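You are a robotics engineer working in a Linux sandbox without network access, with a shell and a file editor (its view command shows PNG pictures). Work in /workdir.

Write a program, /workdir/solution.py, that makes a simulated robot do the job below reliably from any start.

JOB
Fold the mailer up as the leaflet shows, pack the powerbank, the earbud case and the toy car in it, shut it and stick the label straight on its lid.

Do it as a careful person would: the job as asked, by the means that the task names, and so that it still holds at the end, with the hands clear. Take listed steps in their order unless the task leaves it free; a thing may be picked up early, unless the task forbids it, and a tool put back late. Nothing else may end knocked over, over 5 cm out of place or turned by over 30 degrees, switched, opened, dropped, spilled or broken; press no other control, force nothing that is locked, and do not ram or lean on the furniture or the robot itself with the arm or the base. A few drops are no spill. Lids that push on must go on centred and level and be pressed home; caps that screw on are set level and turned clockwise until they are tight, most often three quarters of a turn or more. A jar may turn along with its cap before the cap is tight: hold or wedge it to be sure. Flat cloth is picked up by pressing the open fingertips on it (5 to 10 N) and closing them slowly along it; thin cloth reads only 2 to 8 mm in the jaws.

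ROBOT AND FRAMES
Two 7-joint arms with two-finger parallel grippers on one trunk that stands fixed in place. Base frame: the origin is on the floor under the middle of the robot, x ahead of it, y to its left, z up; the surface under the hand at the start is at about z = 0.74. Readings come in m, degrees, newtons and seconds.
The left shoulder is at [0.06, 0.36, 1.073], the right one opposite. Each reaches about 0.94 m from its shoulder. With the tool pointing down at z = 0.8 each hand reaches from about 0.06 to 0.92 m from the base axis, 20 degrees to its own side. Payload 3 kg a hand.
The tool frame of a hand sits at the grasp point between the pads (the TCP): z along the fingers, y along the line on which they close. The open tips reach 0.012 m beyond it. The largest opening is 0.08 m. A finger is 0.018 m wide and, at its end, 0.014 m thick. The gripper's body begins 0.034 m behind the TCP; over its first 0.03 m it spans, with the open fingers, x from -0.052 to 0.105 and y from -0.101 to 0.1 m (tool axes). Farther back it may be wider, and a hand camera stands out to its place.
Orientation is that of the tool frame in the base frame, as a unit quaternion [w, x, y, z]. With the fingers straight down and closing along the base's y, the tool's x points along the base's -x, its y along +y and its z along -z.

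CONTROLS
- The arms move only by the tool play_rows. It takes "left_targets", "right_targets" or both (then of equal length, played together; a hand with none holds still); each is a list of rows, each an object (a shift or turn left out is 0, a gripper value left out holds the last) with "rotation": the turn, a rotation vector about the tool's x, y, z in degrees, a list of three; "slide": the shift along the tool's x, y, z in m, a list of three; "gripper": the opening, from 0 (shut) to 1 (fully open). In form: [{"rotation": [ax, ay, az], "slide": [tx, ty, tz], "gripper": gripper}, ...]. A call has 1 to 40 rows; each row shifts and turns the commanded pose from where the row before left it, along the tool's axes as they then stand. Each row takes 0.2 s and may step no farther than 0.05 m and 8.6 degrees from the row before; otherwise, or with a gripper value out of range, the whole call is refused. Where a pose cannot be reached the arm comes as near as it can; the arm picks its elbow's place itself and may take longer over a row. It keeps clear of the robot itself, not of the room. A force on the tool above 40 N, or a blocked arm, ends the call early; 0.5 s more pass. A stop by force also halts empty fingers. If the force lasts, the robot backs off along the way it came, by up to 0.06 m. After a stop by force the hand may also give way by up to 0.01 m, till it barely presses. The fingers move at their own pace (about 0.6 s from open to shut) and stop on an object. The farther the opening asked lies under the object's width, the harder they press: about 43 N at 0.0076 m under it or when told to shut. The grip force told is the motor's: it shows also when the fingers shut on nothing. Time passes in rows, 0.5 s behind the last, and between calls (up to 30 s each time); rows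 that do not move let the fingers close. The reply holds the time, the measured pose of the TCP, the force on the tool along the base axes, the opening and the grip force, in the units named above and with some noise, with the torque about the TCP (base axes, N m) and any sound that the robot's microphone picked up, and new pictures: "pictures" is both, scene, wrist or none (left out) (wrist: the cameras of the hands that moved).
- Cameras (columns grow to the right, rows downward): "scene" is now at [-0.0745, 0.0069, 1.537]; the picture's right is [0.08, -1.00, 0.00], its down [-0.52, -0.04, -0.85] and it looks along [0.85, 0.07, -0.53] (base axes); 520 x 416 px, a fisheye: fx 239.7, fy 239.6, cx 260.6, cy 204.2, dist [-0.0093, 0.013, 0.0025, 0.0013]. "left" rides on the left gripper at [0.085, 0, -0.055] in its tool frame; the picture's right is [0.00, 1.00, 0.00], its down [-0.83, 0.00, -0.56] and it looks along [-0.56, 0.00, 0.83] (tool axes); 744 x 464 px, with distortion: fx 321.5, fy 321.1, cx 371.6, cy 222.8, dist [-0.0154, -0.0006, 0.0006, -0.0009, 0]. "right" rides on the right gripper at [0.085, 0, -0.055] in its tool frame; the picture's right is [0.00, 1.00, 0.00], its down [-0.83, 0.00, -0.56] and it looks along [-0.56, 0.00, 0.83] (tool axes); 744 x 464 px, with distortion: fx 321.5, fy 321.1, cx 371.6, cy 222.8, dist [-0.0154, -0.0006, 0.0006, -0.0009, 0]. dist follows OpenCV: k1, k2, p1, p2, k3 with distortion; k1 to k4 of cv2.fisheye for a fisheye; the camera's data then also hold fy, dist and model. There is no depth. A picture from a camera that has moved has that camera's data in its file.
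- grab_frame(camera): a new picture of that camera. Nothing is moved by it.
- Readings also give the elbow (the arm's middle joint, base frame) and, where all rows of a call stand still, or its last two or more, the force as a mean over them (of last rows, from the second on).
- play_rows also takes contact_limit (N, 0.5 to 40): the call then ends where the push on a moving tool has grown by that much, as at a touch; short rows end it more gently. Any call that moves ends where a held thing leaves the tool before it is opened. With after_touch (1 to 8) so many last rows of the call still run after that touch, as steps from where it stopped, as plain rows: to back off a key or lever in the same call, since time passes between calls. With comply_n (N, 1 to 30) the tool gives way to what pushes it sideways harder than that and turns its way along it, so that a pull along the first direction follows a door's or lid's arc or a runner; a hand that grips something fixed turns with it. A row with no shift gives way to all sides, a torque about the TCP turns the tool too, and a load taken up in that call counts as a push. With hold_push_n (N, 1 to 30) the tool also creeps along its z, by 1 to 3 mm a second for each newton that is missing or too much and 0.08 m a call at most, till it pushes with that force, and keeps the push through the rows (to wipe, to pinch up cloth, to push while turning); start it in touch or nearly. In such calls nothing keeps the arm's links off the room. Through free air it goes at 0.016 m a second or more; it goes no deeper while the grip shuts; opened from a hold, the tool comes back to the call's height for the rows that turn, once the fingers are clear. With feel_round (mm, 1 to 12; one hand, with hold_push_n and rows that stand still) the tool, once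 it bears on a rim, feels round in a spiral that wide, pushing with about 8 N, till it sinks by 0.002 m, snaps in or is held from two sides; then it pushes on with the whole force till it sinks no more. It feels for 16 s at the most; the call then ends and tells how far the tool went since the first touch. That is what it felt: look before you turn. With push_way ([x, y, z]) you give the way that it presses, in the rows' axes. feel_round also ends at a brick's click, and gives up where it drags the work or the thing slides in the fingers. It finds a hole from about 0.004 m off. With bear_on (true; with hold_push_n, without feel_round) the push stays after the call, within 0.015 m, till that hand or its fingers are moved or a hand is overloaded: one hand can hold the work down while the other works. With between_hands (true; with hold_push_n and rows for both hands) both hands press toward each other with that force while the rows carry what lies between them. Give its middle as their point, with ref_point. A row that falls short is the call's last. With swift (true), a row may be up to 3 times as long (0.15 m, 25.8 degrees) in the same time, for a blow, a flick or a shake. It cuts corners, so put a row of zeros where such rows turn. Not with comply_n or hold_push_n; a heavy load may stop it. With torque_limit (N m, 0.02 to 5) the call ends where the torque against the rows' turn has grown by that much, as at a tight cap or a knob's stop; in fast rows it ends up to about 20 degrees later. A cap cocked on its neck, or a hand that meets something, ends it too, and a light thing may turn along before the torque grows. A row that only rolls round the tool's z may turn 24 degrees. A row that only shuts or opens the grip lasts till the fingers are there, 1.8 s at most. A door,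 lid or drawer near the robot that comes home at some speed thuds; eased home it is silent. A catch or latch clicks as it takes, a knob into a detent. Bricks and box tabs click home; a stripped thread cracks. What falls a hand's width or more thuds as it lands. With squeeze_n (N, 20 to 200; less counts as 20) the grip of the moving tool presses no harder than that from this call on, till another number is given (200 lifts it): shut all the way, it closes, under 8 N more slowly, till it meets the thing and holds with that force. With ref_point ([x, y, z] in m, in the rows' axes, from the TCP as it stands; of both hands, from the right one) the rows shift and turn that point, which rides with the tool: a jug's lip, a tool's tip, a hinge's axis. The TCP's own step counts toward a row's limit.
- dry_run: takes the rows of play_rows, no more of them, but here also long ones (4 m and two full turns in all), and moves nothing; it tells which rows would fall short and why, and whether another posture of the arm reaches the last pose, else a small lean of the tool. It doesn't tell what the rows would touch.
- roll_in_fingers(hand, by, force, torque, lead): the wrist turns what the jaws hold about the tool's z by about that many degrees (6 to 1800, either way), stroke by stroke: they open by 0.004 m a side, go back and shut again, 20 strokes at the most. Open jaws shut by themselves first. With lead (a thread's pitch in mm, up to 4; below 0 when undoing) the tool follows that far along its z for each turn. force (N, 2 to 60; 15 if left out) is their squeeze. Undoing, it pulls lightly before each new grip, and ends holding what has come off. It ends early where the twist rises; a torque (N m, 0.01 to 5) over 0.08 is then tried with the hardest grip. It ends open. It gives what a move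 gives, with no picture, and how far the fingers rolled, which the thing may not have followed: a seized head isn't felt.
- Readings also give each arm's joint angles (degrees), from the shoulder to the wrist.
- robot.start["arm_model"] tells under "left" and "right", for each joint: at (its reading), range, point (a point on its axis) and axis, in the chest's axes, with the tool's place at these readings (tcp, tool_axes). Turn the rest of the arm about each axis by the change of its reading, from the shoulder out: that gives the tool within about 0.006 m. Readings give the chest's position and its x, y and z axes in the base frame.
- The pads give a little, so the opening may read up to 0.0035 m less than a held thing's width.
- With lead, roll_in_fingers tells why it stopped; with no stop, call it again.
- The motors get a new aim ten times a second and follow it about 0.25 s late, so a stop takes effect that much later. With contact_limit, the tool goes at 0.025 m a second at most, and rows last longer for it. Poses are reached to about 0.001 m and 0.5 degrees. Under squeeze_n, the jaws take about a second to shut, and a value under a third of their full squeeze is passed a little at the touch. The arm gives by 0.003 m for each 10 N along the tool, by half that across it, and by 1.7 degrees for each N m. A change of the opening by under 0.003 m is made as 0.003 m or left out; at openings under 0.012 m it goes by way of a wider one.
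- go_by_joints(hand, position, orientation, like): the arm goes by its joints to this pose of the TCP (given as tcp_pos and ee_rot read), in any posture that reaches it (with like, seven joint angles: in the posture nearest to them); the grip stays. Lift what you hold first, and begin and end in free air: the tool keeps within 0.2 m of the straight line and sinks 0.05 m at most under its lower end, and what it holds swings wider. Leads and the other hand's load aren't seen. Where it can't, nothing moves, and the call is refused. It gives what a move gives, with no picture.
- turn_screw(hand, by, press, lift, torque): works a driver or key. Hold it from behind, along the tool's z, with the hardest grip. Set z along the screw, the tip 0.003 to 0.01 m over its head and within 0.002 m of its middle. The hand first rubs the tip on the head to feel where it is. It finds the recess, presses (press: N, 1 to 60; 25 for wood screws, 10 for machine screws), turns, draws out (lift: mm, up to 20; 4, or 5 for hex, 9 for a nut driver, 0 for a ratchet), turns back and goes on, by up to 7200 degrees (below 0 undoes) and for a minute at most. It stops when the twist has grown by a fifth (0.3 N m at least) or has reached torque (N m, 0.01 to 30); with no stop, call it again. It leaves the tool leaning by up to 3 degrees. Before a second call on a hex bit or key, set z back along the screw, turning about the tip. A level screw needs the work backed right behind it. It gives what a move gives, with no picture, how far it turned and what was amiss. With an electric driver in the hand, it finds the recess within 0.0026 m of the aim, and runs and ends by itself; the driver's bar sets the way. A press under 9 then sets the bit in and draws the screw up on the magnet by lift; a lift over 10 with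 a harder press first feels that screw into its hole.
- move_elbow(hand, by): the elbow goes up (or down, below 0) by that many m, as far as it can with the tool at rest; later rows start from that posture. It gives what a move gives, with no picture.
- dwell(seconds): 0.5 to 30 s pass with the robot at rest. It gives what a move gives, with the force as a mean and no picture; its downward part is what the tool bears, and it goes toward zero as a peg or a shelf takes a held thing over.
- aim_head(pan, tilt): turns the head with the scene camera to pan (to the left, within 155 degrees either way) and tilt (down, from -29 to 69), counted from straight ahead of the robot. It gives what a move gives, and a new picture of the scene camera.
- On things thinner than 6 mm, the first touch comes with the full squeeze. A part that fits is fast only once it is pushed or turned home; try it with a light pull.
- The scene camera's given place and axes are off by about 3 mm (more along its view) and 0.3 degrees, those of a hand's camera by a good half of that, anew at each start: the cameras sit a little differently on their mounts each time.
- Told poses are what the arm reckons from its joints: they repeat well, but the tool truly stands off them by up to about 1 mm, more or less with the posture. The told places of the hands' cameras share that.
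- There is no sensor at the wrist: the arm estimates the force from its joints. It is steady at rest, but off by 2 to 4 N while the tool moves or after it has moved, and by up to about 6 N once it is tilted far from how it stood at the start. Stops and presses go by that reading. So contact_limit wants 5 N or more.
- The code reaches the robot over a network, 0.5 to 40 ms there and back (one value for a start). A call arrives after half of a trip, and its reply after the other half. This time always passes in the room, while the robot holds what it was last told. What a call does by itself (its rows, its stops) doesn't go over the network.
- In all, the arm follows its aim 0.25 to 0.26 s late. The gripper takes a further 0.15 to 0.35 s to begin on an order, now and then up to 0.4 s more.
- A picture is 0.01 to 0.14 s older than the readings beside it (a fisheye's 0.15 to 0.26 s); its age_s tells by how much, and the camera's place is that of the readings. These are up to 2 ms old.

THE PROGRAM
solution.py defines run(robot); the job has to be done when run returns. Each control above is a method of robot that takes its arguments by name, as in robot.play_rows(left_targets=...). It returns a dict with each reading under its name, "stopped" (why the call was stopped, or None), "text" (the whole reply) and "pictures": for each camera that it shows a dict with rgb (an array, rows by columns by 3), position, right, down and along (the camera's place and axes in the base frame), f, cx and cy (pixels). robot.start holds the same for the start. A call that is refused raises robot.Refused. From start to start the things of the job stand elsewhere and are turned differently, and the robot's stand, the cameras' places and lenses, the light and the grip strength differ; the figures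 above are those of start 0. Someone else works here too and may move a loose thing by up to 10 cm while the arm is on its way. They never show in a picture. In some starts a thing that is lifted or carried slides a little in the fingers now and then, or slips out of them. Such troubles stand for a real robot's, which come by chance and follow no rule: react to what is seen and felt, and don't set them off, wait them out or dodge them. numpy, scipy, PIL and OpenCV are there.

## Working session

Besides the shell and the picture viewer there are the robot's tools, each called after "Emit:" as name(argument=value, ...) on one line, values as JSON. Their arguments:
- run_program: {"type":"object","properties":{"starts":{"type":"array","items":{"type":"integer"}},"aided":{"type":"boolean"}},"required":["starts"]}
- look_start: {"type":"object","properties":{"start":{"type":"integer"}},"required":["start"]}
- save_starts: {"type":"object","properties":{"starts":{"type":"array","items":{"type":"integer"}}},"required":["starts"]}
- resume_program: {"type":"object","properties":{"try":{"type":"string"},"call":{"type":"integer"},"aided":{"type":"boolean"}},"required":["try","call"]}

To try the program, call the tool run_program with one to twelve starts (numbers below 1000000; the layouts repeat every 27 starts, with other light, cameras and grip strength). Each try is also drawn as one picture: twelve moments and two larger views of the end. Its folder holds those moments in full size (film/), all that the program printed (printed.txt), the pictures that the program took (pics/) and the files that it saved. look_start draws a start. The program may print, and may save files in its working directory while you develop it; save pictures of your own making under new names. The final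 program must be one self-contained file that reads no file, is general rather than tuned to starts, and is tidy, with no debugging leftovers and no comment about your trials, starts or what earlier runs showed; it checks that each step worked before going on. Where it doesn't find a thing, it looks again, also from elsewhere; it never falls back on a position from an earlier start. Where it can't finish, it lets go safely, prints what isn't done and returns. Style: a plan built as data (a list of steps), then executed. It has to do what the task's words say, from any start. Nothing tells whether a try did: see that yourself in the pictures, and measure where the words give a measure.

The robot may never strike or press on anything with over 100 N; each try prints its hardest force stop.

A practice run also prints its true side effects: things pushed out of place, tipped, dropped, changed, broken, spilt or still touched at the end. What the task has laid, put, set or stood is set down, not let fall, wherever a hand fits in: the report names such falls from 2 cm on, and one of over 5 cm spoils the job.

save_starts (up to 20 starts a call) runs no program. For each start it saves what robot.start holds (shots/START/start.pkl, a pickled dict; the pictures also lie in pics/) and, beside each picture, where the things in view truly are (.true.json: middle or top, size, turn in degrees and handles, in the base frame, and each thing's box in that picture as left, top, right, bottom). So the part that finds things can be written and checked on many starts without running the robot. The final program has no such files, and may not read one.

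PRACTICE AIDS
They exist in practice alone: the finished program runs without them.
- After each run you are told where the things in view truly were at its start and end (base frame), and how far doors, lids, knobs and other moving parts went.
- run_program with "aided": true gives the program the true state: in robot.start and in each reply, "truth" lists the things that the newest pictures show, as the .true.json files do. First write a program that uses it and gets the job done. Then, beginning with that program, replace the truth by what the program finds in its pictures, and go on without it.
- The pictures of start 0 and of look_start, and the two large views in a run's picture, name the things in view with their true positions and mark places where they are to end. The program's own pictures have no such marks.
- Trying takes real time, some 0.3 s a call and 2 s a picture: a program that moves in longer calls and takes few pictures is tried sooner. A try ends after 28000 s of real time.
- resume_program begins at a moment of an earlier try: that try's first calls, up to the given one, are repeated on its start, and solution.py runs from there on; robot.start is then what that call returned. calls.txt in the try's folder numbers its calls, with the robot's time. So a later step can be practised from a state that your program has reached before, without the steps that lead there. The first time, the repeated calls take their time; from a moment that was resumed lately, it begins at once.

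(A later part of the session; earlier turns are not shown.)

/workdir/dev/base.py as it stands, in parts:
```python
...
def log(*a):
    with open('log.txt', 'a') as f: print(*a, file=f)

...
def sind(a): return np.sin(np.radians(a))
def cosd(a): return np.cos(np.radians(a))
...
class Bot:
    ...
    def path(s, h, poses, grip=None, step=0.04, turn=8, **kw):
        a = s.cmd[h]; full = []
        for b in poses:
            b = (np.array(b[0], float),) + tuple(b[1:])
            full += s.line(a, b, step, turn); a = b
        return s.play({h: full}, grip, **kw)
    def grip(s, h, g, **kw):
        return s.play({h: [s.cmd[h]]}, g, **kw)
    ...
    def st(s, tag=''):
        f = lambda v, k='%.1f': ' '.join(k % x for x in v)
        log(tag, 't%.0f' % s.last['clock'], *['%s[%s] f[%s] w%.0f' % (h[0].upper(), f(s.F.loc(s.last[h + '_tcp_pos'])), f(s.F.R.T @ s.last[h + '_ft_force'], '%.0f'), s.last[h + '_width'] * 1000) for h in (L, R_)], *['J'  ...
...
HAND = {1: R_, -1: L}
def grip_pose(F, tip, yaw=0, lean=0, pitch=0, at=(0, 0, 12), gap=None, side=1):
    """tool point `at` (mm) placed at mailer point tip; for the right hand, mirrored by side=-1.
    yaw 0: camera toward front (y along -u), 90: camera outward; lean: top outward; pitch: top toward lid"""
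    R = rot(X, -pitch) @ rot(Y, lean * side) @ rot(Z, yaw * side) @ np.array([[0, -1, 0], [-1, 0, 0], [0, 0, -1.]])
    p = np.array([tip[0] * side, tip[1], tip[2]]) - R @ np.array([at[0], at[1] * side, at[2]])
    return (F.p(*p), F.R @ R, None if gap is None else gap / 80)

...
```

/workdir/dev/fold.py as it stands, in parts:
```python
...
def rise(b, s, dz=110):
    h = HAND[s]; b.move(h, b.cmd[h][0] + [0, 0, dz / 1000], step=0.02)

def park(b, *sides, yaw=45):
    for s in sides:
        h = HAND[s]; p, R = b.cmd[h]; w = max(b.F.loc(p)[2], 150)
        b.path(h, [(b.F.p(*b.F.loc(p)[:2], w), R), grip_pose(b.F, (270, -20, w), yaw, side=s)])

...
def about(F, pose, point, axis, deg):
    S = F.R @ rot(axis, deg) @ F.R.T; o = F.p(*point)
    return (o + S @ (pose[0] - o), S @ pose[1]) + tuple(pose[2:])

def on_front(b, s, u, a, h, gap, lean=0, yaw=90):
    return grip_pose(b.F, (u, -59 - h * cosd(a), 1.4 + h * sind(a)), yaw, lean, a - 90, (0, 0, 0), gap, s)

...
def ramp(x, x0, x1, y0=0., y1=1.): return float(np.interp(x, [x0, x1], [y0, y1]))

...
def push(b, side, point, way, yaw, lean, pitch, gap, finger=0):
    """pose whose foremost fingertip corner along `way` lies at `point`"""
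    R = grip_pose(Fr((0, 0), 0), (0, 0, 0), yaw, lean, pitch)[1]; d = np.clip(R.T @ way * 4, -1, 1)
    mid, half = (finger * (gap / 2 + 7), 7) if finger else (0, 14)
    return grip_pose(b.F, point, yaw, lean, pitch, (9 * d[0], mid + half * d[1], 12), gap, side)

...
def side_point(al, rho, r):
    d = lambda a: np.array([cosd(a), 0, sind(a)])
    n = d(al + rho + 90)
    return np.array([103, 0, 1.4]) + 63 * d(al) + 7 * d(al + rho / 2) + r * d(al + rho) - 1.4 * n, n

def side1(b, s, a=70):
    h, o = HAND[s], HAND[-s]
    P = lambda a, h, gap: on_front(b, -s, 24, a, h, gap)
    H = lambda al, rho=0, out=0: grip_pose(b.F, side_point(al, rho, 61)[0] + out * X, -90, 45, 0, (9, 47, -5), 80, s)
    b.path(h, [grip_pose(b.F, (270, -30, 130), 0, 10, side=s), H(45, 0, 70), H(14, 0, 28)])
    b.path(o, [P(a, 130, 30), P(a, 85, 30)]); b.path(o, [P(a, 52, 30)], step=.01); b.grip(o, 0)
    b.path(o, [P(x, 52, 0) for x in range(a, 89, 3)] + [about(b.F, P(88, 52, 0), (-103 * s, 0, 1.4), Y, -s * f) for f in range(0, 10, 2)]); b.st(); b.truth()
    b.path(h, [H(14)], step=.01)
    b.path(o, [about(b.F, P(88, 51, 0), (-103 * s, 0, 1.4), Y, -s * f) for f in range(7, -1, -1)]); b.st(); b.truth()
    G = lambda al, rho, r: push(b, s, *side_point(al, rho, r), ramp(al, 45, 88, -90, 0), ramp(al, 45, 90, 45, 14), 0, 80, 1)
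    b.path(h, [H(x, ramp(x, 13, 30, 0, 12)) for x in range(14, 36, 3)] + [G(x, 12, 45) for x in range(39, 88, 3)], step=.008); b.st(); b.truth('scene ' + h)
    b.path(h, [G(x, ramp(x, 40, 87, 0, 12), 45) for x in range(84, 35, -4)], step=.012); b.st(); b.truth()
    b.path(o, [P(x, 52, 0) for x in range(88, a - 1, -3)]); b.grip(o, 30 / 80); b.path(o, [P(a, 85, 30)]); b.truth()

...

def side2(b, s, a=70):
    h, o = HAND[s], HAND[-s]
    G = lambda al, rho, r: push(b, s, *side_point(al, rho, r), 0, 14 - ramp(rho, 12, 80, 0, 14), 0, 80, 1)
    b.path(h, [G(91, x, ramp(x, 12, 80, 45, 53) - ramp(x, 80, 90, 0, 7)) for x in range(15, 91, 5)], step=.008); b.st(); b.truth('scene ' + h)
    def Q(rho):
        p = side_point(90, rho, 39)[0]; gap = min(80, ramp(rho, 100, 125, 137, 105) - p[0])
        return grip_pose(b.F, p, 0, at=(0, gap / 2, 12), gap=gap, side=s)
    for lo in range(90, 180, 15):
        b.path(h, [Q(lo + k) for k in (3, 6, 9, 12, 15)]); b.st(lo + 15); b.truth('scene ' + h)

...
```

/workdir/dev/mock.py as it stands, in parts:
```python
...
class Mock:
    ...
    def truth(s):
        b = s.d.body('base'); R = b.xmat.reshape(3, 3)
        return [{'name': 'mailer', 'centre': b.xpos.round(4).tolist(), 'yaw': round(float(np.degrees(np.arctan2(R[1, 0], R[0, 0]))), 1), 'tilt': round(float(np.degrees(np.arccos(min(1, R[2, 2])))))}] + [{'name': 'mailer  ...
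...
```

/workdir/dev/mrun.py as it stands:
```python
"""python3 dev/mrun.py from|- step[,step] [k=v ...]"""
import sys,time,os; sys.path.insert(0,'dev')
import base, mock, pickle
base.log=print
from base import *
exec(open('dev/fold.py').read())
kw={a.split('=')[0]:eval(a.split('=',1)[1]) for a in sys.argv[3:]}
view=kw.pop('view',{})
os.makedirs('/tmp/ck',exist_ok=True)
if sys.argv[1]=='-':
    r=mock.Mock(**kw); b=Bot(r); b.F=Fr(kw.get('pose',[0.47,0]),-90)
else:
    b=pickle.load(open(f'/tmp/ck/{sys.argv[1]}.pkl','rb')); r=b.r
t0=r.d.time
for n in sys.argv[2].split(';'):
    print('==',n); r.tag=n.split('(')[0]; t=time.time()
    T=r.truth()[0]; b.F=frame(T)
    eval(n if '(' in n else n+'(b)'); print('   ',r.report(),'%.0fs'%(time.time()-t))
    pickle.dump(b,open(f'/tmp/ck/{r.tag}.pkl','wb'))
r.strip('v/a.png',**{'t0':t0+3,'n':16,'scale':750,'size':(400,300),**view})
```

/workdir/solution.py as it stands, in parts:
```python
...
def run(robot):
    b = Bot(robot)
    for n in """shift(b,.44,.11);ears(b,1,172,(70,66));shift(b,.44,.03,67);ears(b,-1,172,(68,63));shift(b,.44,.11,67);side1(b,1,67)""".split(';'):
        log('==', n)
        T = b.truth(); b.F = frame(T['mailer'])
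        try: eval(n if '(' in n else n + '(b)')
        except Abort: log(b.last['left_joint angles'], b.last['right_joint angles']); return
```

```bash
cd /workdir && ./last 185
```

```text
/workdir/runs/031_start25
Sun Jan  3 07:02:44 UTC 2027
== shift(b,.44,.11)
     >  LBE=-1 RBE=-1 [[0.429, 0.037, 0.741], -91.0, 0]
     >  LBE=-1 LFE=-1 [[0.44, 0.11, 0.742], -90.0, 0]
== ears(b,1,172,(70,66))
     >  LBE=-1 LFE=-1 [[0.44, 0.11, 0.742], -90.0, 0]
hold t147 L[-192.9 0.0 15.9] f[4 -3 24] w74 R[269.4 -20.7 162.5] f[-1 -1 -0] w40 Jl[131 -32 -140 150 -64 14 -40] Jr[-25 -9 56 154 14 32 -26]
 t159 L[-192.9 0.0 15.9] f[3 -3 24] w74 R[32.6 52.0 34.5] f[-0 -1 -1] w44 Jl[131 -32 -140 150 -64 14 -40] Jr[48 38 -2 114 13 25 34]
     >  BW=56 FW=71 LBE=-1 LFE=-1 RBE=171 [[0.44, 0.11, 0.742], -90.0, 0]
     >  BW=56 LBE=-1 LFE=-1 RBE=87 [[0.44, 0.11, 0.742], -90.0, 0]
 t175 L[-192.9 0.0 15.9] f[3 -3 24] w74 R[60.6 -50.9 31.6] f[0 0 0] w0 Jl[130 -32 -140 150 -64 14 -40] Jr[29 32 24 135 41 1 8]
     >  BW=56 FW=63 LBE=-1 LFE=-1 RBE=87 RFE=172 [[0.44, 0.11, 0.742], -90.0, 0]
     >  LBE=-1 LFE=-1 RBE=87 RFE=89 [[0.44, 0.11, 0.742], -90.0, 0]
     >  LBE=-1 LFE=-1 RBE=87 RFE=89 [[0.44, 0.11, 0.742], -90.0, 0]
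== shift(b,.44,.03,67)
     >  LBE=-1 LFE=-1 RBE=87 RFE=89 [[0.44, 0.11, 0.742], -90.0, 0]
     >  LBE=-1 LFE=-1 RBE=87 RFE=89 [[0.44, 0.03, 0.741], -90.0, 0]
== ears(b,-1,172,(68,63))
     >  LBE=-1 LFE=-1 RBE=87 RFE=89 [[0.44, 0.03, 0.741], -90.0, 0]
hold t201 L[-273.7 -0.2 119.7] f[2 -0 -0] w74 R[192.7 -0.2 16.0] f[1 -5 19] w74 Jl[89 -24 -94 158 -39 26 -59] Jr[19 24 11 148 30 5 -91]
 t213 L[-33.6 52.3 34.8] f[-0 -2 0] w44 R[192.5 -0.1 16.0] f[1 -5 19] w74 Jl[152 -51 -125 127 -68 37 76] Jr[19 24 11 148 30 5 -91]
     >  BW=55 FW=66 LBE=171 RBE=87 RFE=89 [[0.44, 0.03, 0.742], -90.0, 0]
     >  BW=55 LBE=87 LFE=-1 RBE=87 RFE=89 [[0.44, 0.03, 0.742], -90.0, 0]
 t230 L[-62.0 -51.2 32.2] f[-1 1 1] w0 R[192.4 0.2 16.0] f[-1 -3 17] w74 Jl[165 -34 -148 146 -74 -2 85] Jr[19 24 11 148 30 5 -90]
     >  BW=55 FW=59 LBE=87 LFE=172 RBE=87 RFE=89 [[0.441, 0.03, 0.742], -90.0, 0]
     >  LBE=87 LFE=90 RBE=87 RFE=89 [[0.441, 0.03, 0.742], -90.0, 0]
     >  LFE=90 RBE=87 RFE=89 [[0.441, 0.03, 0.742], -90.0, 0]
== shift(b,.44,.11,67)
     >  LFE=90 RBE=87 RFE=89 [[0.441, 0.03, 0.742], -90.0, 0]
     >  LBE=87 LFE=90 RBE=87 RFE=89 [[0.439, 0.111, 0.741], -90.0, 0]
== side1(b,1,67)
     >  LBE=87 LFE=90 RBE=87 RFE=89 [[0.439, 0.111, 0.741], -90.0, 0]
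 t263 L[-33.6 -60.8 63.9] f[0 -0 -1] w3 R[261.2 -47.4 21.6] f[-0 -0 0] w80 Jl[58 28 -38 137 -121 -27 59] Jr[34 22 -11 149 104 46 14]
     >  BW=56 FW=83 LBE=87 LFE=89 RBE=87 RFE=89 [[0.439, 0.119, 0.747], -90.0, 5]
 t266 L[-25.2 -60.2 53.5] f[-1 -0 5] w3 R[233.4 -48.0 21.6] f[0 -0 1] w80 Jl[71 36 -46 130 -128 -31 74] Jr[35 23 -9 148 107 44 15]
     >  BW=56 FW=88 LBE=87 LFE=89 RBE=87 RFE=89 [[0.44, 0.111, 0.741], -90.0, 0]
 t273 L[-25.3 -60.0 53.5] f[-2 -1 7] w3 R[154.5 -1.7 112.9] f[-1 -1 0] w80 Jl[71 36 -46 130 -128 -32 75] Jr[49 13 -8 142 43 20 4]
     >  BW=56 FW=88 LBE=87 LFE=89 RBE=87 RFE=89 [[0.44, 0.111, 0.741], -90.0, 0]
 t278 L[-25.3 -59.9 53.5] f[-2 -1 5] w3 R[211.3 -47.5 69.4] f[1 -1 1] w80 Jl[71 36 -46 130 -128 -32 75] Jr[37 14 -7 150 103 40 23]
     >  BW=56 FW=88 LBE=87 LFE=89 RBE=87 RFE=89 [[0.44, 0.111, 0.741], -90.0, 0]
     >  BW=56 FW=67 LBE=87 LFE=89 RBE=87 RFE=89 [[0.44, 0.111, 0.741], -90.0, 0]
```

```bash
cd /workdir && python3 - <<'E'
s=open('dev/fold.py').read()
a=s.index('def side1'); b=s.index('def side2')
s=s[:a]+'''def side_hook(b, s, al, rho=0, out=0, v=-38):
    return grip_pose(b.F, side_point(al, rho, 61)[0] + out * X + v * Y, -90, 45, 0, (9, 47, -5), 80, s)

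def side_push(b, s, al, rho, r=45):
    p, n = side_point(al, rho, r)
    return push(b, s, p + Y * ramp(al, 45, 80, -38, 0), n, ramp(al, 45, 88, -90, 0), ramp(al, 45, 90, 45, 14) - ramp(rho, 12, 80, 0, 14), 0, 80, 1)

def side1(b, s, a=66, tilt=16):
    h, o = HAND[s], HAND[-s]
    P = lambda a, h, gap: on_front(b, -s, 24, a, h, gap)
    H = lambda *a: side_hook(b, s, *a)
    b.path(h, [grip_pose(b.F, (270, -30, 130), 0, 10, side=s), H(45, 0, 70), H(14, 0, 28)])
    b.path(o, [P(a, 130, 30), P(a, 85, 30)]); b.path(o, [P(a, 52, 30)], step=.01); b.grip(o, 0)
    T = lambda f: about(b.F, P(a + (tilt - f) * 0 + 14, 52, 0), (0, 59, 0), X, -f)
    b.path(o, [P(x, 52, 0) for x in range(a, a + 14, 3)] + [T(f) for f in range(0, tilt + 1, 2)]); b.st(); b.truth()
    b.path(h, [H(14)], step=.01)
    b.path(o, [T(f) for f in np.arange(tilt, -.6, -1.5)]); b.st(); b.truth()
    b.path(h, [H(x, ramp(x, 13, 30, 0, 12)) for x in range(14, 36, 3)] + [side_push(b, s, x, 12) for x in range(39, 88, 3)], step=.008); b.st(); b.truth('scene ' + h)
    b.path(h, [side_push(b, s, x, ramp(x, 40, 87, 0, 12)) for x in range(84, 30, -4)] + [H(28, 0, 40)], step=.012); b.st(); b.truth()
    b.path(o, [P(x, 52, 0) for x in range(a + 14, a - 1, -3)]); b.grip(o, 30 / 80); b.path(o, [P(a, 85, 30), P(a, 130, 30)]); b.truth()

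def wedge(b, s, u, v, w, gap):
    return about(b.F, grip_pose(b.F, (u, v, w), -90, 77, 0, (-9, 0, 4), gap, s), (u * s, v, w), Z, -13 * s)

def draw(b, s, a=68, r=65.3, gap=0):
    h, o = HAND[s], HAND[-s]
    P = lambda a, h, gap: on_front(b, -s, 30, a, h, gap)
    park(b, -s)
    D = lambda t, up=0: wedge(b, s, 102, 59 + r * cosd(t) - 14 - gap / 2, 1.4 + r * sind(t) + up, gap)
    end = np.degrees(np.arccos((gap / 2 - 45) / r))
    b.path(h, [grip_pose(b.F, (200, -20, 130), 0, 10, side=s), wedge(b, s, 170, 0, 90, gap)]); b.st()
    b.path(o, [P(a, 130, 30), P(a, 85, 30)]); b.path(o, [P(a, 52, 30)], step=.01); b.grip(o, 0)
    b.path(o, [P(x, 51.5, 0) for x in np.linspace(a, 92, 8)]); b.st(); b.truth()
    b.path(h, [D(96, 8)], step=.01); b.st()
    b.path(h, [D(t) for t in np.linspace(96, end, 30)], step=.002); b.st(); b.truth()
    b.path(h, [D(end, -3)], step=.001); b.st(); b.truth()
    b.grip(o, 30 / 80); b.path(o, [P(90, 85, 30), P(70, 130, 30)]); b.st(); b.truth()
    H = lambda *a: side_hook(b, -s, *a)
    b.path(o, [grip_pose(b.F, (270, -30, 130), 0, 10, side=-s), H(45, 0, 70), H(16, 0, 28), H(16)]); b.truth()
    b.path(o, [H(x) for x in range(16, 36, 3)] + [side_push(b, -s, x, ramp(x, 40, 87, 0, 12)) for x in range(39, 91, 3)], step=.008); b.st(); b.truth()

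'''+s[b:]
open('dev/fold.py','w').write(s)
s=open('dev/mk').read()
s=s.replace("log('==', n)","log('==', n, b.last['clock'])")
open('dev/mk','w').write(s)
E
python3 dev/mrun.py ears "side1(b,1,a=62);draw(b,-1,a=65);side2(b,1);side3(b,1)" | grep -v '^ t\|^1[0-9]* t' | cut -c1-250; dev/mk "side1(b,1,63);draw(b,-1);side2(b,1);side3(b,1)"; grep -n ' 24[5-9]\.\| 25[0-4]\.' runs/031_start25/calls.txt
```

```text
== side1(b,1,a=62)
     >  BW=56 FW=76 LBE=86 LFE=90 RBE=84 RFE=87 [[0.4314, 0.1098, 0.7579], -90.1, 16]
     >  BW=56 FW=75 LBE=86 LFE=89 RBE=84 RFE=86 RIW=4 ROW=9 RWT=5 [[0.4289, 0.11, 0.7414], -89.9, 0]
     >  BW=57 FW=75 LBE=86 LFE=88 RBE=87 RFE=88 RIW=7 ROW=85 RWT=8 [[0.4284, 0.1103, 0.7414], -90.1, 0]
     >  BW=57 FW=75 LBE=85 LFE=88 RBE=86 RFE=88 ROW=39 [[0.4284, 0.1101, 0.7414], -90.1, 0]
     >  BW=57 FW=64 LBE=85 LFE=88 RBE=86 RFE=88 ROW=38 [[0.4283, 0.1101, 0.7414], -90.1, 0]
    L.tip|front wall:15.2@229.2-252.2 R.fing|right inner wall:1.6@233.8-236.3 R.tip|right inner wall:2.2@236.4-248.8 peak {'l': 3, 'r': 3}
    {'lim': (0, 'lJ3=164@231.8'), 'arm': (0.075, 'body-body@244.6'), 'err': (37, 'l@226.2')} gap 0 L.body-R.fing0@244.6 4s
== draw(b,-1,a=65)
     >  BW=57 FW=91 LBE=85 LFE=87 RBE=85 RFE=88 ROW=35 [[0.4288, 0.1101, 0.7416], -90.1, 0]
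     >  BW=89 FW=92 LBE=80 LFE=86 RBE=85 RFE=89 ROW=35 [[0.4288, 0.1101, 0.7414], -90.1, 0]
     >  BW=89 FW=92 LBE=79 LFE=86 RBE=86 RFE=89 ROW=35 [[0.4287, 0.1101, 0.7414], -90.1, 0]
     >  BW=89 FW=92 LBE=78 LFE=86 RBE=85 RFE=89 ROW=35 [[0.4286, 0.1101, 0.7417], -90.2, 0]
     >  BW=89 FW=92 LBE=75 LFE=85 RBE=85 RFE=89 ROW=35 [[0.4282, 0.1101, 0.7418], -90.2, 0]
     >  BW=87 FW=92 LBE=74 LFE=84 LOW=3 RBE=90 RFE=90 RIW=6 ROW=88 RWT=7 [[0.4263, 0.1101, 0.7463], -90.5, 3]
    R.tip|front wall:16.3@268.8-282.1 L.tip|left back ear:6.8@274.4-297.0 L.tip|left front ear:13.6@280.4-297.0 R.tip|right inner wall:1.5@291.7-297.0 L.fing|left back ear:0.9@296.8-297.0 peak {'l': 18, 'r': 5}
    {'lim': (0, 'lJ4=174@254.2'), 'arm': (0.09, 'body-block@273.4'), 'err': (6, 'l@254.2')} gap 87 L.body-R.block@273.4 4s
== side2(b,1)
     >  BW=88 FW=92 LBE=71 LFE=80 RBE=90 RFE=90 RIW=18 ROW=88 RWT=71 [[0.4256, 0.1101, 0.7414], -90.7, 0]
     >  BW=88 FW=92 LBE=70 LFE=80 RBE=90 RFE=90 RIW=18 ROW=86 RWT=84 [[0.4256, 0.1101, 0.7414], -90.7, 0]
     >  BW=88 FW=92 LBE=70 LFE=80 RBE=89 RFE=90 RIW=18 ROW=85 RWT=97 [[0.4256, 0.1101, 0.7414], -90.7, 0]
     >  BW=88 FW=92 LBE=70 LFE=80 RBE=90 RFE=90 RIW=17 ROW=90 RWT=110 [[0.4256, 0.1101, 0.7414], -90.7, 0]
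     >  BW=88 FW=92 LBE=70 LFE=80 RBE=90 RFE=90 RIW=31 ROW=90 RWT=112 [[0.4255, 0.11, 0.7414], -90.7, 0]
     >  BW=88 FW=92 LBE=70 LFE=80 RBE=90 RFE=90 RIW=48 ROW=90 RWT=113 [[0.4255, 0.11, 0.7414], -90.7, 0]
     >  BW=88 FW=92 LBE=69 LFE=79 RBE=90 RFE=90 RIW=66 ROW=89 RWT=105 [[0.4255, 0.1096, 0.7414], -90.6, 0]
    L.tip|left front ear:8.5@297.1-309.7 L.fing|left back ear:4.7@297.1-309.7 L.tip|left back ear:2.9@297.1-297.6 R.tip|right inner wall:16.3@297.1-309.7 L.fing|left front ear:3.1@298.9-309.7 R.tip|right outer wall:10.7@303.8-309.7 peak {'l': 13, 'r'
    {'lim': (25, 'lJ4=149@297.2'), 'arm': (0.105, 'cam-body@304.0'), 'err': (0, 'r@309.6')} gap 100 L.body-R.body@300.0 2s
== side3(b,1)
     >  BW=88 FW=92 LBE=69 LFE=79 RBE=90 RFE=90 RIW=67 ROW=89 RWT=104 [[0.4254, 0.1094, 0.7414], -90.6, 0]
     >  BW=88 FW=92 LBE=68 LFE=79 RBE=90 RFE=90 RIW=60 ROW=88 RWT=96 [[0.4254, 0.1093, 0.7414], -90.6, 0]
     >  BW=88 FW=92 LBE=67 LFE=76 RBE=89 RFE=89 RIW=30 ROW=42 RWT=56 [[0.425, 0.1071, 0.7426], -90.6, 1]
     >  BW=59 FW=70 LBE=76 LFE=78 RBE=89 RFE=89 RIW=29 ROW=41 RWT=55 [[0.4249, 0.1069, 0.7414], -90.7, 0]
    L.fing|left front ear:2.8@309.8-315.1 L.tip|left front ear:4.6@309.8-314.8 L.fing|left back ear:3.9@309.8-314.9 R.tip|right inner wall:4.3@309.8-311.9 R.tip|right outer wall:1.9@311.7-311.7 R.tip|right wall top:2.2@311.8-311.8 peak {'l': 10, 'r':
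    {'lim': (17, 'rJ4=157@314.6'), 'arm': (0.117, 'cam-body@311.8'), 'err': (0, 'r@315.8')} gap 100 L.body-R.body@309.8 1s
141:141 245.1 s play_rows
142:142 246.4 s play_rows
143:143 247.3 s play_rows
144:144 249.7 s play_rows
145:145 249.7 s grab_frame
146:146 249.8 s grab_frame
147:147 254.3 s play_rows
```

Emit:
resume_program(try="031_start25", call=145, aided=true)

```text
start 25: the program ran to its end; ended at 354 s after 73 calls; force stops 0; side effects: none; picture: runs/032_start25/film.png
truly, at the start (base frame, m): mailer middle [0.426, 0.036, 0.741], turned -91.0 degrees; powerbank middle [0.518, 0.45, 0.75], turned 143.0 degrees; mailer inside top [0.43, 0.036, 0.743], turned -91.0 degrees; earbud case middle [0.543, 0.284, 0.751], turned 46.0 degrees; toy car middle [0.377, 0.463, 0.752], turned 3.0 degrees; label middle [0.57, -0.261, 0.815], turned -58.0 degrees; mailer lid middle [0.605, 0.033, 0.741], turned to -0.0 degrees (shut 90.0, open 0.0); mailer back wall middle [0.516, 0.035, 0.741], turned to -0.0 degrees (shut 90.0, open 0.0); mailer right lid wing middle [0.604, -0.082, 0.741], turned to 0.0 degrees (shut 90.0, open 0.0); mailer right back ear middle [0.513, -0.092, 0.741], turned to 0.0 degrees (shut 90.0, open 0.0); mailer tuck flap middle [0.691, 0.032, 0.741], turned to -0.0 degrees (shut 90.0, open 0.0); mailer left lid wing middle [0.608, 0.148, 0.741], turned to 0.0 degrees (shut 90.0, open 0.0); mailer left back ear middle [0.517, 0.161, 0.741], turned to 0.0 degrees (shut 90.0, open 0.0); mailer right outer wall middle [0.424, -0.099, 0.741], turned to -0.0 degrees (shut 90.0, open 0.0); mailer right wall top middle [0.423, -0.134, 0.741], turned to 0.0 degrees (shut 90.0, open 0.0); label feeder middle [0.604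, -0.24, 0.777], turned -58.0 degrees
truly, at the end (base frame, m): mailer middle [0.443, 0.135, 0.741], turned -89.0 degrees; powerbank middle [0.518, 0.45, 0.75], turned 143.0 degrees; mailer inside top [0.447, 0.135, 0.743], turned -89.0 degrees; earbud case middle [0.543, 0.284, 0.751], turned 46.0 degrees; toy car middle [0.377, 0.463, 0.752], turned 3.0 degrees; label middle [0.57, -0.261, 0.815], turned -58.0 degrees; mailer left front ear middle [0.397, 0.234, 0.778], turned to 89.6 degrees (shut 90.0, open 0.0); mailer left back ear middle [0.487, 0.237, 0.779], turned to 87.4 degrees (shut 90.0, open 0.0); mailer left outer wall middle [0.44, 0.27, 0.742], turned to 0.1 degrees (shut 90.0, open 0.0); mailer left lid wing middle [0.546, 0.253, 0.853], turned to 0.8 degrees (shut 90.0, open 0.0); mailer front wall middle [0.375, 0.133, 0.771], turned to 71.7 degrees (shut 90.0, open 0.0); mailer back wall middle [0.514, 0.137, 0.771], turned to 67.5 degrees (shut 90.0, open 0.0); mailer left wall top middle [0.439, 0.305, 0.742], turned to -0.3 degrees (shut 90.0, open 0.0); mailer lid middle [0.549, 0.138, 0.853], turned to -0.4 degrees (shut 90.0, open 0.0); mailer left inner wall middle [0.438, 0.339, 0.742], turned to 0.2 degrees (shut 90.0, open 0.0); mailer right wall top middle [0.447, -0.006, 0.794], turned to 56.9 degrees (shut 90.0, open 0.0)
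truly, parts that move: mailer lid turns from 90 (shut) to 0 (open) degrees: -0 at the start, -5 to 1.1 on the way, -0.4 at the end; mailer back wall turns from 90 (shut) to 0 (open) degrees: -0 at the start, -0 to 92.3 on the way, 67.5 at the end; mailer right lid wing turns from 90 (shut) to 0 (open) degrees: 0 at the start, -0.7 to 4.8 on the way, -0.7 at the end; mailer right back ear turns from 90 (shut) to 0 (open) degrees: 0 at the start, -1.4 to 170.9 on the way, 87 at the end; mailer tuck flap turns from 90 (shut) to 0 (open) degrees: -0 at the start, -0 to 0.8 on the way, 0.8 at the end; mailer left lid wing turns from 90 (shut) to 0 (open) degrees: 0 at the start, 0 to 8 on the way, 0.8 at the end; mailer left back ear turns from 90 (shut) to 0 (open) degrees: 0 at the start, -1.3 to 171.3 on the way, 87.4 at the end; mailer right outer wall turns from 90 (shut) to 0 (open) degrees: -0 at the start, -0 to 90.5 on the way, 88.7 at the end
```

```bash
cd /workdir && ./last 140
```

```text
/workdir/runs/032_start25
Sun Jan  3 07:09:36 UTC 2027
== side1(b,1,63) 249.7
     >  LBE=87 LFE=90 RBE=87 RFE=89 [[0.439, 0.111, 0.741], -90.0, 0]
 t263 L[-24.0 -50.8 85.4] f[2 -1 -1] w3 R[262.5 -84.1 20.9] f[0 -0 1] w80 Jl[15 8 18 155 -3 20 -54] Jr[37 20 -12 154 108 46 10]
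     >  BW=56 FW=76 LBE=87 LFE=89 RBE=87 RFE=89 [[0.443, 0.111, 0.759], -90.0, 16]
 t268 L[-24.7 -70.0 50.9] f[1 1 0] w3 R[234.5 -84.6 21.0] f[-1 1 -0] w80 Jl[58 17 -32 154 -78 -3 17] Jr[39 21 -10 152 112 45 11]
     >  BW=56 FW=76 LBE=87 LFE=89 RBE=87 RFE=89 RIW=5 ROW=9 RWT=5 [[0.44, 0.112, 0.742], -89.0, 0]
 t276 L[-24.6 -71.0 50.5] f[2 0 -2] w3 R[155.7 -0.4 111.4] f[1 -1 -0] w80 Jl[58 17 -31 154 -77 -2 17] Jr[50 13 -9 142 44 20 2]
     >  BW=56 FW=76 LBE=87 LFE=89 RBE=88 RFE=89 RIW=5 ROW=88 RWT=5 [[0.439, 0.111, 0.741], -90.0, 0]
 t282 L[-24.8 -71.1 50.4] f[2 -1 1] w3 R[262.8 -84.3 51.2] f[0 -0 0] w80 Jl[58 17 -31 154 -77 -2 17] Jr[36 13 -11 157 104 44 14]
     >  BW=56 FW=76 LBE=87 LFE=89 RBE=87 RFE=89 RIW=1 ROW=41 RWT=1 [[0.439, 0.112, 0.742], -90.0, 0]
     >  BW=56 FW=65 LBE=87 LFE=89 RBE=87 RFE=89 RIW=1 ROW=40 RWT=1 [[0.439, 0.111, 0.741], -90.0, 0]
== draw(b,-1) 286.6
     >  BW=56 FW=65 LBE=87 LFE=89 RBE=87 RFE=89 RIW=1 ROW=40 RWT=1 [[0.439, 0.111, 0.741], -90.0, 0]
 t297 L[-171.5 0.1 99.5] f[2 -1 -0] w0 R[269.3 -19.8 161.8] f[1 -2 -1] w80 Jl[85 -62 -115 154 36 29 36] Jr[33 -5 -4 154 -2 31 -14]
 t304 L[-171.7 -0.1 99.6] f[2 -0 -0] w0 R[31.3 -57.7 51.4] f[1 -1 -1] w3 Jl[85 -62 -115 154 36 29 36] Jr[27 31 24 125 -24 29 -20]
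     >  BW=57 FW=91 LBE=87 LFE=89 RBE=87 RFE=89 ROW=40 RWT=1 [[0.439, 0.111, 0.742], -90.0, 0]
 t306 L[-103.5 37.3 83.9] f[1 -2 -1] w0 R[31.0 -57.9 51.5] f[0 -0 -1] w3 Jl[98 -73 -114 149 40 17 34] Jr[28 31 24 125 -24 29 -20]
 t314 L[-102.2 0.0 60.8] f[1 1 8] w0 R[30.9 -57.8 51.3] f[0 1 1] w3 Jl[96 -76 -119 153 39 15 28] Jr[28 31 24 125 -24 29 -20]
     >  BW=92 FW=91 LBE=88 LFE=89 RBE=88 RFE=89 ROW=40 [[0.439, 0.111, 0.741], -90.0, 0]
 t315 L[-102.5 0.5 59.4] f[-0 1 17] w0 R[30.9 -57.7 51.3] f[-0 2 0] w3 Jl[96 -76 -119 152 39 15 28] Jr[27 31 24 125 -24 29 -20]
     >  BW=92 FW=92 LBE=88 LFE=89 RBE=88 RFE=89 ROW=40 [[0.439, 0.111, 0.741], -90.0, 0]
 t318 L[-102.4 0.5 59.4] f[0 1 17] w0 R[31.1 -104.5 121.7] f[1 -1 -1] w30 Jl[96 -76 -119 152 39 15 28] Jr[44 15 14 136 -51 27 13]
     >  BW=92 FW=92 LBE=88 LFE=89 RBE=88 RFE=89 ROW=40 RWT=1 [[0.439, 0.111, 0.741], -90.0, 0]
     >  BW=92 FW=91 LBE=88 LFE=90 RIW=1 ROW=40 RWT=1 [[0.439, 0.111, 0.741], -90.0, 0]
 t331 L[-113.3 1.5 57.3] f[-23 0 14] w0 R[159.6 2.3 115.6] f[31 -1 6] w74 Jl[95 -75 -119 152 39 16 29] Jr[40 12 1 143 35 19 8]
     >  BW=92 FW=92 LBE=112 LFE=116 LLW=8 LOW=2 RIW=3 RLW=5 ROW=66 RWT=4 [[0.444, 0.144, 0.746], -88.0, 2]
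== side2(b,1) 330.8
     >  BW=92 FW=92 LBE=112 LFE=116 LLW=8 LOW=2 RIW=3 RLW=5 ROW=66 RWT=4 [[0.444, 0.144, 0.746], -88.0, 2]
 t335 L[-70.4 -2.7 56.5] f[0 -0 6] w0 R[96.7 -0.5 80.7] f[1 -2 1] w80 Jl[96 -76 -119 152 39 15 28] Jr[57 26 -10 124 8 30 39]
     >  BW=91 FW=92 LBE=112 LFE=117 RBE=90 RFE=90 RIW=20 ROW=90 RWT=70 [[0.443, 0.137, 0.741], -88.0, 0]
105 t337 L[-70.2 -3.2 56.9] f[-0 -2 7] w0 R[94.4 -0.7 71.0] f[1 -1 1] w71 Jl[96 -76 -119 152 39 15 28] Jr[57 28 -10 124 8 29 39]
     >  BW=91 FW=91 LBE=111 LFE=117 RBE=90 RFE=90 RIW=24 ROW=88 RWT=79 [[0.443, 0.136, 0.741], -88.0, 0]
120 t339 L[-70.1 -3.1 56.8] f[0 -1 7] w0 R[86.9 -0.3 60.8] f[1 0 2] w49 Jl[96 -76 -119 152 39 15 28] Jr[57 30 -9 122 8 28 39]
     >  BW=91 FW=91 LBE=111 LFE=116 RBE=90 RFE=90 RIW=23 ROW=90 RWT=90 [[0.443, 0.136, 0.741], -88.0, 0]
135 t340 L[-71.8 -2.8 56.6] f[-4 -1 7] w0 R[89.2 0.7 53.9] f[10 -1 8] w40 Jl[96 -75 -119 152 39 15 28] Jr[58 31 -10 122 10 28 38]
     >  BW=91 FW=91 LBE=111 LFE=117 RBE=92 RFE=92 RIW=28 ROW=90 RWT=99 [[0.443, 0.139, 0.741], -88.0, 0]
  ! ['stopped in row 5 (right hand): the held thing left the tool; the commanded pose is now the measured one']
150 t343 L[-72.9 -2.7 57.4] f[2 -1 3] w0 R[94.7 0.9 45.6] f[-1 -2 0] w29 Jl[96 -75 -119 152 39 16 29] Jr[58 32 -10 123 10 27 37]
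     >  BW=90 FW=91 LBE=110 LFE=116 RBE=90 RFE=91 RIW=50 ROW=90 RWT=98 [[0.443, 0.139, 0.741], -88.0, 0]
165 t345 L[-74.2 -2.5 57.4] f[-3 -1 3] w0 R[95.6 0.9 41.2] f[2 -1 3] w22 Jl[96 -75 -119 152 39 16 29] Jr[56 32 -9 123 11 26 36]
     >  BW=90 FW=91 LBE=105 LFE=117 RBE=90 RFE=90 RIW=61 ROW=90 RWT=99 [[0.443, 0.141, 0.741], -88.0, 0]
180 t346 L[-72.9 -2.6 57.3] f[-0 -0 2] w0 R[98.2 0.9 41.4] f[-3 -3 7] w21 Jl[96 -75 -119 152 39 16 29] Jr[55 32 -8 124 12 25 35]
     >  BW=90 FW=91 LBE=104 LFE=116 RBE=90 RFE=90 RIW=64 ROW=89 RWT=98 [[0.443, 0.14, 0.741], -88.0, 0]
== side3(b,1) 346.3
     >  BW=90 FW=91 LBE=104 LFE=116 RBE=90 RFE=90 RIW=64 ROW=89 RWT=98 [[0.443, 0.14, 0.741], -88.0, 0]
     >  BW=90 FW=91 LBE=104 LFE=116 RBE=90 RFE=90 RIW=67 ROW=89 RWT=95 [[0.443, 0.14, 0.742], -88.0, 0]
     >  BW=90 FW=91 LBE=103 LFE=116 RBE=90 RFE=90 RIW=54 ROW=89 RWT=94 [[0.443, 0.14, 0.741], -88.0, 0]
     >  BW=90 FW=91 LBE=103 LFE=116 RBE=87 RIW=35 RWT=57 [[0.443, 0.139, 0.741], -88.0, 0]
     >  BW=68 FW=72 LBE=87 LFE=90 RIW=35 RWT=57 [[0.443, 0.135, 0.741], -89.0, 0]
```

```bash
cd /workdir && python3 - <<'E'
s=open('dev/fold.py').read()
a=s.index('def side2'); 
s=s[:a]+'''def side2(b, s):
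    h, o = HAND[s], HAND[-s]
    b.path(h, [side_push(b, s, 91, x, ramp(x, 12, 80, 45, 53) - ramp(x, 80, 90, 0, 2)) for x in range(15, 91, 5)], step=.008); b.st(); b.truth('scene ' + h)
    def Q(rho, down=0):
        p = side_point(90, rho, ramp(rho, 90, 180, 46, 32))[0]; gap = min(80, ramp(rho, 100, 135, 130, 105.5) - p[0])
        return grip_pose(b.F, p - down * Z, 0, at=(0, gap / 2, 12), gap=gap, side=s)
    for lo in range(90, 180, 15):
        b.path(h, [Q(lo + k) for k in (3, 6, 9, 12, 15)]); b.st(lo + 15); b.truth('scene ' + h)
    b.grip(h, 9 / 80); b.st(); b.truth('scene ' + h)
    b.grip(h, 13 / 80); b.st(); b.truth('scene ' + h)
    for d in (8, 11, 13, 15, 17):
        b.path(h, [Q(180, d)[:2]], step=.001); b.st(d); b.truth('scene ' + h)

def side3(b, s):
    h, o = HAND[s], HAND[-s]
    b.grip(h, .3); b.truth(); b.grip(h, .5); b.truth(); rise(b, s); b.truth('scene ' + h); park(b, s)
    rise(b, -s, 40); b.truth('scene ' + o)
'''
s=s.replace("end = np.degrees(np.arccos((gap / 2 - 45) / r))","end = np.degrees(np.arccos((gap / 2 - 46.7) / r))")
s=s.replace("b.path(h, [D(t) for t in np.linspace(96, end, 30)], step=.002)","b.path(h, [D(t, ramp(t, end - 8, end, 0, 3)) for t in np.linspace(96, end, 30)], step=.002)").replace("D(end, -3)","D(end, 0)")
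open('dev/fold.py','w').write(s)
E
python3 dev/mrun.py side1 "draw(b,-1,a=65);side2(b,1);side3(b,1)" | grep -v '^ t\|^1[0-9]* t' | cut -c1-150; dev/mk "draw(b,-1);side2(b,1);side3(b,1)"; grep  ' 286\.' runs/032_start25/calls.txt
```

```text
== draw(b,-1,a=65)
     >  BW=57 FW=91 LBE=85 LFE=87 RBE=85 RFE=88 ROW=35 [[0.4288, 0.1101, 0.7416], -90.1, 0]
     >  BW=86 FW=92 LBE=81 LFE=86 RBE=85 RFE=89 ROW=35 [[0.4285, 0.1101, 0.7414], -90.0, 0]
     >  BW=87 FW=92 LBE=80 LFE=86 RBE=85 RFE=89 ROW=35 [[0.4285, 0.1101, 0.7414], -90.0, 0]
     >  BW=87 FW=92 LBE=79 LFE=86 RBE=85 RFE=89 ROW=35 [[0.4284, 0.1101, 0.7416], -90.0, 0]
     >  BW=86 FW=92 LBE=77 LFE=85 RBE=85 RFE=89 ROW=35 [[0.4281, 0.1102, 0.7417], -90.0, 0]
     >  BW=85 FW=92 LBE=76 LFE=85 LOW=3 RBE=90 RFE=90 RIW=6 ROW=88 RWT=7 [[0.4256, 0.1101, 0.7459], -90.6, 3]
    R.tip|front wall:16.3@268.8-282.1 L.tip|left back ear:5.1@274.4-297.0 L.tip|left front ear:12.0@280.3-297.0 R.tip|right inner wall:1.5@291.7-297.0
    {'lim': (0, 'lJ4=174@254.2'), 'arm': (0.09, 'body-block@273.4'), 'err': (6, 'l@254.2')} gap 0 L.tip0-R.body@277.8 3s
== side2(b,1)
     >  BW=85 FW=92 LBE=73 LFE=81 RBE=90 RFE=90 RIW=23 ROW=90 RWT=65 [[0.4247, 0.1102, 0.7414], -90.9, 0]
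     >  BW=85 FW=92 LBE=72 LFE=81 RBE=90 RFE=90 RIW=26 ROW=88 RWT=76 [[0.4247, 0.1102, 0.7414], -90.9, 0]
     >  BW=85 FW=92 LBE=72 LFE=80 RBE=90 RFE=90 RIW=26 ROW=84 RWT=92 [[0.4247, 0.1102, 0.7414], -90.9, 0]
     >  BW=85 FW=92 LBE=72 LFE=80 RBE=90 RFE=90 RIW=32 ROW=89 RWT=97 [[0.4247, 0.1098, 0.7414], -90.9, 0]
     >  BW=85 FW=92 LBE=72 LFE=79 RBE=90 RFE=90 RIW=32 ROW=89 RWT=111 [[0.4247, 0.1098, 0.7414], -90.8, 0]
     >  BW=85 FW=91 LBE=72 LFE=79 RBE=90 RFE=90 RIW=48 ROW=89 RWT=111 [[0.4247, 0.1097, 0.7414], -90.8, 0]
     >  BW=85 FW=92 LBE=71 LFE=78 RBE=90 RFE=90 RIW=63 ROW=89 RWT=106 [[0.4245, 0.1084, 0.7414], -90.8, 0]
     >  BW=85 FW=92 LBE=71 LFE=78 RBE=90 RFE=90 RIW=69 ROW=89 RWT=103 [[0.4245, 0.1084, 0.7414], -90.8, 0]
     >  BW=85 FW=91 LBE=70 LFE=78 RBE=90 RFE=90 RIW=69 ROW=89 RWT=103 [[0.4245, 0.1084, 0.7414], -90.8, 0]
8 t313 L[-104.1 -0.1 58.2] f[-0 1 7] w-0 R[99.8 0.0 40.3] f[0 0 11] w14
     >  BW=85 FW=91 LBE=70 LFE=77 RBE=90 RFE=90 RIW=69 ROW=89 RWT=103 [[0.4245, 0.1084, 0.7414], -90.8, 0]
     >  BW=85 FW=91 LBE=70 LFE=77 RBE=90 RFE=90 RIW=71 ROW=89 RWT=102 [[0.4245, 0.1084, 0.7414], -90.8, 0]
     >  BW=85 FW=91 LBE=70 LFE=77 RBE=90 RFE=90 RIW=72 ROW=89 RWT=102 [[0.4245, 0.1084, 0.7414], -90.8, 0]
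     >  BW=85 FW=91 LBE=70 LFE=77 RBE=90 RFE=90 RIW=73 ROW=89 RWT=101 [[0.4245, 0.1084, 0.7414], -90.8, 0]
     >  BW=85 FW=91 LBE=70 LFE=77 RBE=90 RFE=90 RIW=74 ROW=89 RWT=100 [[0.4245, 0.1084, 0.7414], -90.8, 0]
    L.tip|left front ear:7.0@297.1-318.0 L.tip|left back ear:3.2@297.1-301.1 R.tip|right inner wall:22.4@297.1-318.0 L.fing|left back ear:3.1@299.5-31
    {'lim': (25, 'lJ4=149@297.2'), 'arm': (0.107, 'cam-body@304.0'), 'err': (0, 'r@318.0')} gap 100 L.body-R.body@300.0 3s
== side3(b,1)
     >  BW=85 FW=91 LBE=70 LFE=77 RBE=90 RFE=90 RIW=70 ROW=88 RWT=99 [[0.4245, 0.1084, 0.7414], -90.8, 0]
     >  BW=85 FW=91 LBE=70 LFE=77 RBE=90 RFE=90 RIW=62 ROW=88 RWT=97 [[0.4245, 0.1084, 0.7414], -90.8, 0]
     >  BW=85 FW=91 LBE=66 LFE=73 RBE=87 RFE=89 RIW=34 ROW=42 RWT=55 [[0.4241, 0.1033, 0.743], -90.7, 1]
     >  BW=59 FW=70 LBE=76 LFE=77 RBE=87 RFE=89 RIW=33 ROW=41 RWT=54 [[0.424, 0.1033, 0.7414], -90.8, 0]
    L.fing|left front ear:1.9@318.1-319.5 L.tip|left front ear:3.4@318.1-323.1 L.fing|left back ear:2.9@318.1-323.0 R.body|right wall top:7.0@318.1-31
    {'lim': (17, 'rJ4=157@322.6'), 'arm': (0.117, 'cam-body@320.2'), 'err': (0, 'r@323.8')} gap 100 L.body-R.body@318.2 1s
163 286.6 s play_rows
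164 286.6 s grab_frame
165 286.6 s grab_frame
```

```bash
cd /workdir && python3 - <<'E'
s=open('dev/fold.py').read()
a=s.index('    def Q(rho, down'); b=s.index('    for lo in range(90, 180')
s=s[:a]+'''    def Q(rho, down=0):
        top = np.interp(rho, [90, 135, 155, 178], [70, 100, 100, 60]); d = lambda a: np.array([-sind(a), 0, cosd(a)])
        p = np.array([103, 0, 64.4]) + 7 * d(top) + ramp(rho, 90, 150, 46, 38) * d(rho) + 1.4 * d(rho - 90)
        lean = np.interp(rho, [100, 150, 160, 180], [0, tilt, tilt, 0])
        gap = min(80, (ramp(rho, 100, 135, 130, 105) - p[0] + 17.5 * sind(lean)) / cosd(lean) + max(0, 20 * sind(lean) - 2))
        return grip_pose(b.F, p - down * Z, 0, -lean, at=(0, gap / 2, 12), gap=gap, side=s)
'''+s[b:]
s=s.replace("def side2(b, s):","def side2(b, s, tilt=15):").replace("for d in (8, 11, 13, 15, 17)","for d in (6, 9, 11, 13, 15)")
open('dev/fold.py','w').write(s)
E
python3 dev/mrun.py draw "side2(b,1);side3(b,1)" "view=dict(el=0,az=0,scale=2200,at=(80,0,50),hide=('L.','link7','bump','feeder','front wall','cam','mount'),t0=300,t1=318)" | cut -c1-150
```

```text
== side2(b,1)
 t301 L[-104.0 0.1 58.5] f[-0 2 8] w-0 R[92.7 -0.0 82.4] f[1 -0 2] w80
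     >  BW=85 FW=92 LBE=73 LFE=81 RBE=90 RFE=90 RIW=23 ROW=90 RWT=65 [[0.4247, 0.1102, 0.7414], -90.9, 0]
105 t302 L[-104.1 0.1 58.4] f[-0 2 8] w-0 R[89.8 -0.0 69.4] f[0 -0 3] w74
     >  BW=85 FW=92 LBE=72 LFE=81 RBE=90 RFE=90 RIW=32 ROW=89 RWT=73 [[0.4247, 0.1102, 0.7414], -90.9, 0]
120 t304 L[-104.1 0.1 58.5] f[-0 2 8] w-0 R[86.9 -0.0 60.5] f[-0 -0 3] w59
     >  BW=85 FW=92 LBE=72 LFE=80 RBE=90 RFE=90 RIW=33 ROW=86 RWT=88 [[0.4247, 0.1102, 0.7414], -90.9, 0]
135 t305 L[-104.1 -0.0 58.4] f[-0 1 7] w-0 R[86.0 0.0 52.7] f[-0 0 3] w44
     >  BW=85 FW=92 LBE=72 LFE=80 RBE=90 RFE=90 RIW=40 ROW=88 RWT=94 [[0.4247, 0.1099, 0.7414], -90.9, 0]
150 t307 L[-104.1 -0.0 58.4] f[-0 1 7] w-0 R[90.5 0.0 48.2] f[-3 0 2] w38
     >  BW=85 FW=92 LBE=72 LFE=80 RBE=90 RFE=90 RIW=47 ROW=88 RWT=100 [[0.4247, 0.1098, 0.7414], -90.8, 0]
165 t308 L[-104.1 -0.1 58.3] f[-0 1 7] w-0 R[95.1 0.0 44.7] f[-0 0 4] w26
     >  BW=85 FW=92 LBE=71 LFE=79 RBE=90 RFE=90 RIW=59 ROW=89 RWT=101 [[0.4246, 0.1093, 0.7414], -90.8, 0]
  ! ['sound: a click']
180 t310 L[-104.1 -0.1 58.3] f[-0 1 7] w-0 R[100.7 0.0 43.1] f[2 0 4] w10
     >  BW=85 FW=91 LBE=71 LFE=79 RBE=90 RFE=90 RIW=84 ROW=89 RWT=95 [[0.4246, 0.1093, 0.7414], -90.8, 0]
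 t310 L[-104.1 -0.1 58.3] f[-0 1 7] w-0 R[100.7 0.0 42.9] f[2 0 3] w10
     >  BW=85 FW=91 LBE=71 LFE=79 RBE=90 RFE=90 RIW=84 ROW=90 RWT=95 [[0.4246, 0.1093, 0.7414], -90.8, 0]
 t311 L[-104.1 -0.1 58.3] f[-0 1 7] w-0 R[100.3 -0.0 41.9] f[0 0 0] w13
     >  BW=85 FW=91 LBE=71 LFE=79 RBE=90 RFE=90 RIW=84 ROW=89 RWT=95 [[0.4246, 0.1093, 0.7414], -90.8, 0]
6 t313 L[-104.1 -0.1 58.3] f[-0 1 7] w-0 R[100.3 -0.0 35.9] f[0 0 0] w13
     >  BW=85 FW=91 LBE=71 LFE=79 RBE=90 RFE=90 RIW=84 ROW=89 RWT=95 [[0.4246, 0.1093, 0.7415], -90.8, 0]
9 t314 L[-104.1 -0.1 58.3] f[-0 1 7] w-0 R[100.3 -0.0 32.9] f[0 0 0] w13
     >  BW=85 FW=91 LBE=71 LFE=79 RBE=90 RFE=90 RIW=84 ROW=89 RWT=95 [[0.4246, 0.1093, 0.7415], -90.8, 0]
11 t315 L[-104.1 -0.1 58.3] f[-0 1 7] w-0 R[100.3 -0.0 31.7] f[0 -0 3] w13
     >  BW=85 FW=91 LBE=71 LFE=78 RBE=90 RFE=90 RIW=84 ROW=89 RWT=95 [[0.4246, 0.1093, 0.7414], -90.8, 0]
13 t317 L[-104.1 -0.0 58.3] f[-1 1 7] w-0 R[100.3 -0.0 31.6] f[0 -0 8] w13
     >  BW=85 FW=91 LBE=70 LFE=78 RBE=90 RFE=90 RIW=84 ROW=89 RWT=95 [[0.4246, 0.1093, 0.7414], -90.8, 0]
15 t318 L[-104.1 -0.0 58.3] f[-1 1 7] w-0 R[100.3 -0.0 31.5] f[0 -0 14] w13
     >  BW=85 FW=91 LBE=70 LFE=78 RBE=90 RFE=90 RIW=84 ROW=89 RWT=95 [[0.4246, 0.1093, 0.7414], -90.8, 0]
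    L.tip|left front ear:7.0@297.1-317.6 L.tip|left back ear:3.2@297.1-307.0 R.tip|right inner wall:10.1@297.1-310.4 L.fing|left back ear:3.1@299.5-31
    {'lim': (25, 'lJ4=149@297.2'), 'arm': (0.101, 'body-body@305.6'), 'err': (0, 'r@317.6')} gap 0 L.tip0-R.body@305.2 2s
== side3(b,1)
     >  BW=85 FW=91 LBE=70 LFE=78 RBE=90 RFE=90 RIW=84 ROW=89 RWT=95 [[0.4246, 0.1093, 0.7414], -90.8, 0]
     >  BW=85 FW=91 LBE=70 LFE=78 RBE=90 RFE=90 RIW=84 ROW=89 RWT=95 [[0.4246, 0.1092, 0.7414], -90.8, 0]
     >  BW=85 FW=91 LBE=70 LFE=78 RBE=90 RFE=90 RIW=84 ROW=89 RWT=95 [[0.4246, 0.1092, 0.7415], -90.8, 0]
     >  BW=82 FW=90 LBE=76 LFE=79 RBE=90 RFE=90 RIW=84 ROW=89 RWT=95 [[0.4245, 0.1092, 0.7414], -90.8, 0]
    L.fing|left front ear:2.1@317.7-322.6 L.tip|left front ear:2.8@317.7-322.6 L.fing|left back ear:2.9@317.7-322.6 R.body|right wall top:7.2@317.7-31
    {'lim': (17, 'rJ4=157@322.2'), 'arm': (0.117, 'cam-body@319.8'), 'err': (0, 'r@323.4')} gap 100 L.body-R.body@317.8 0s
```

```bash
cd /workdir && dev/mk "draw(b,-1);side2(b,1);side3(b,1)"
```

```text
(no output)
```

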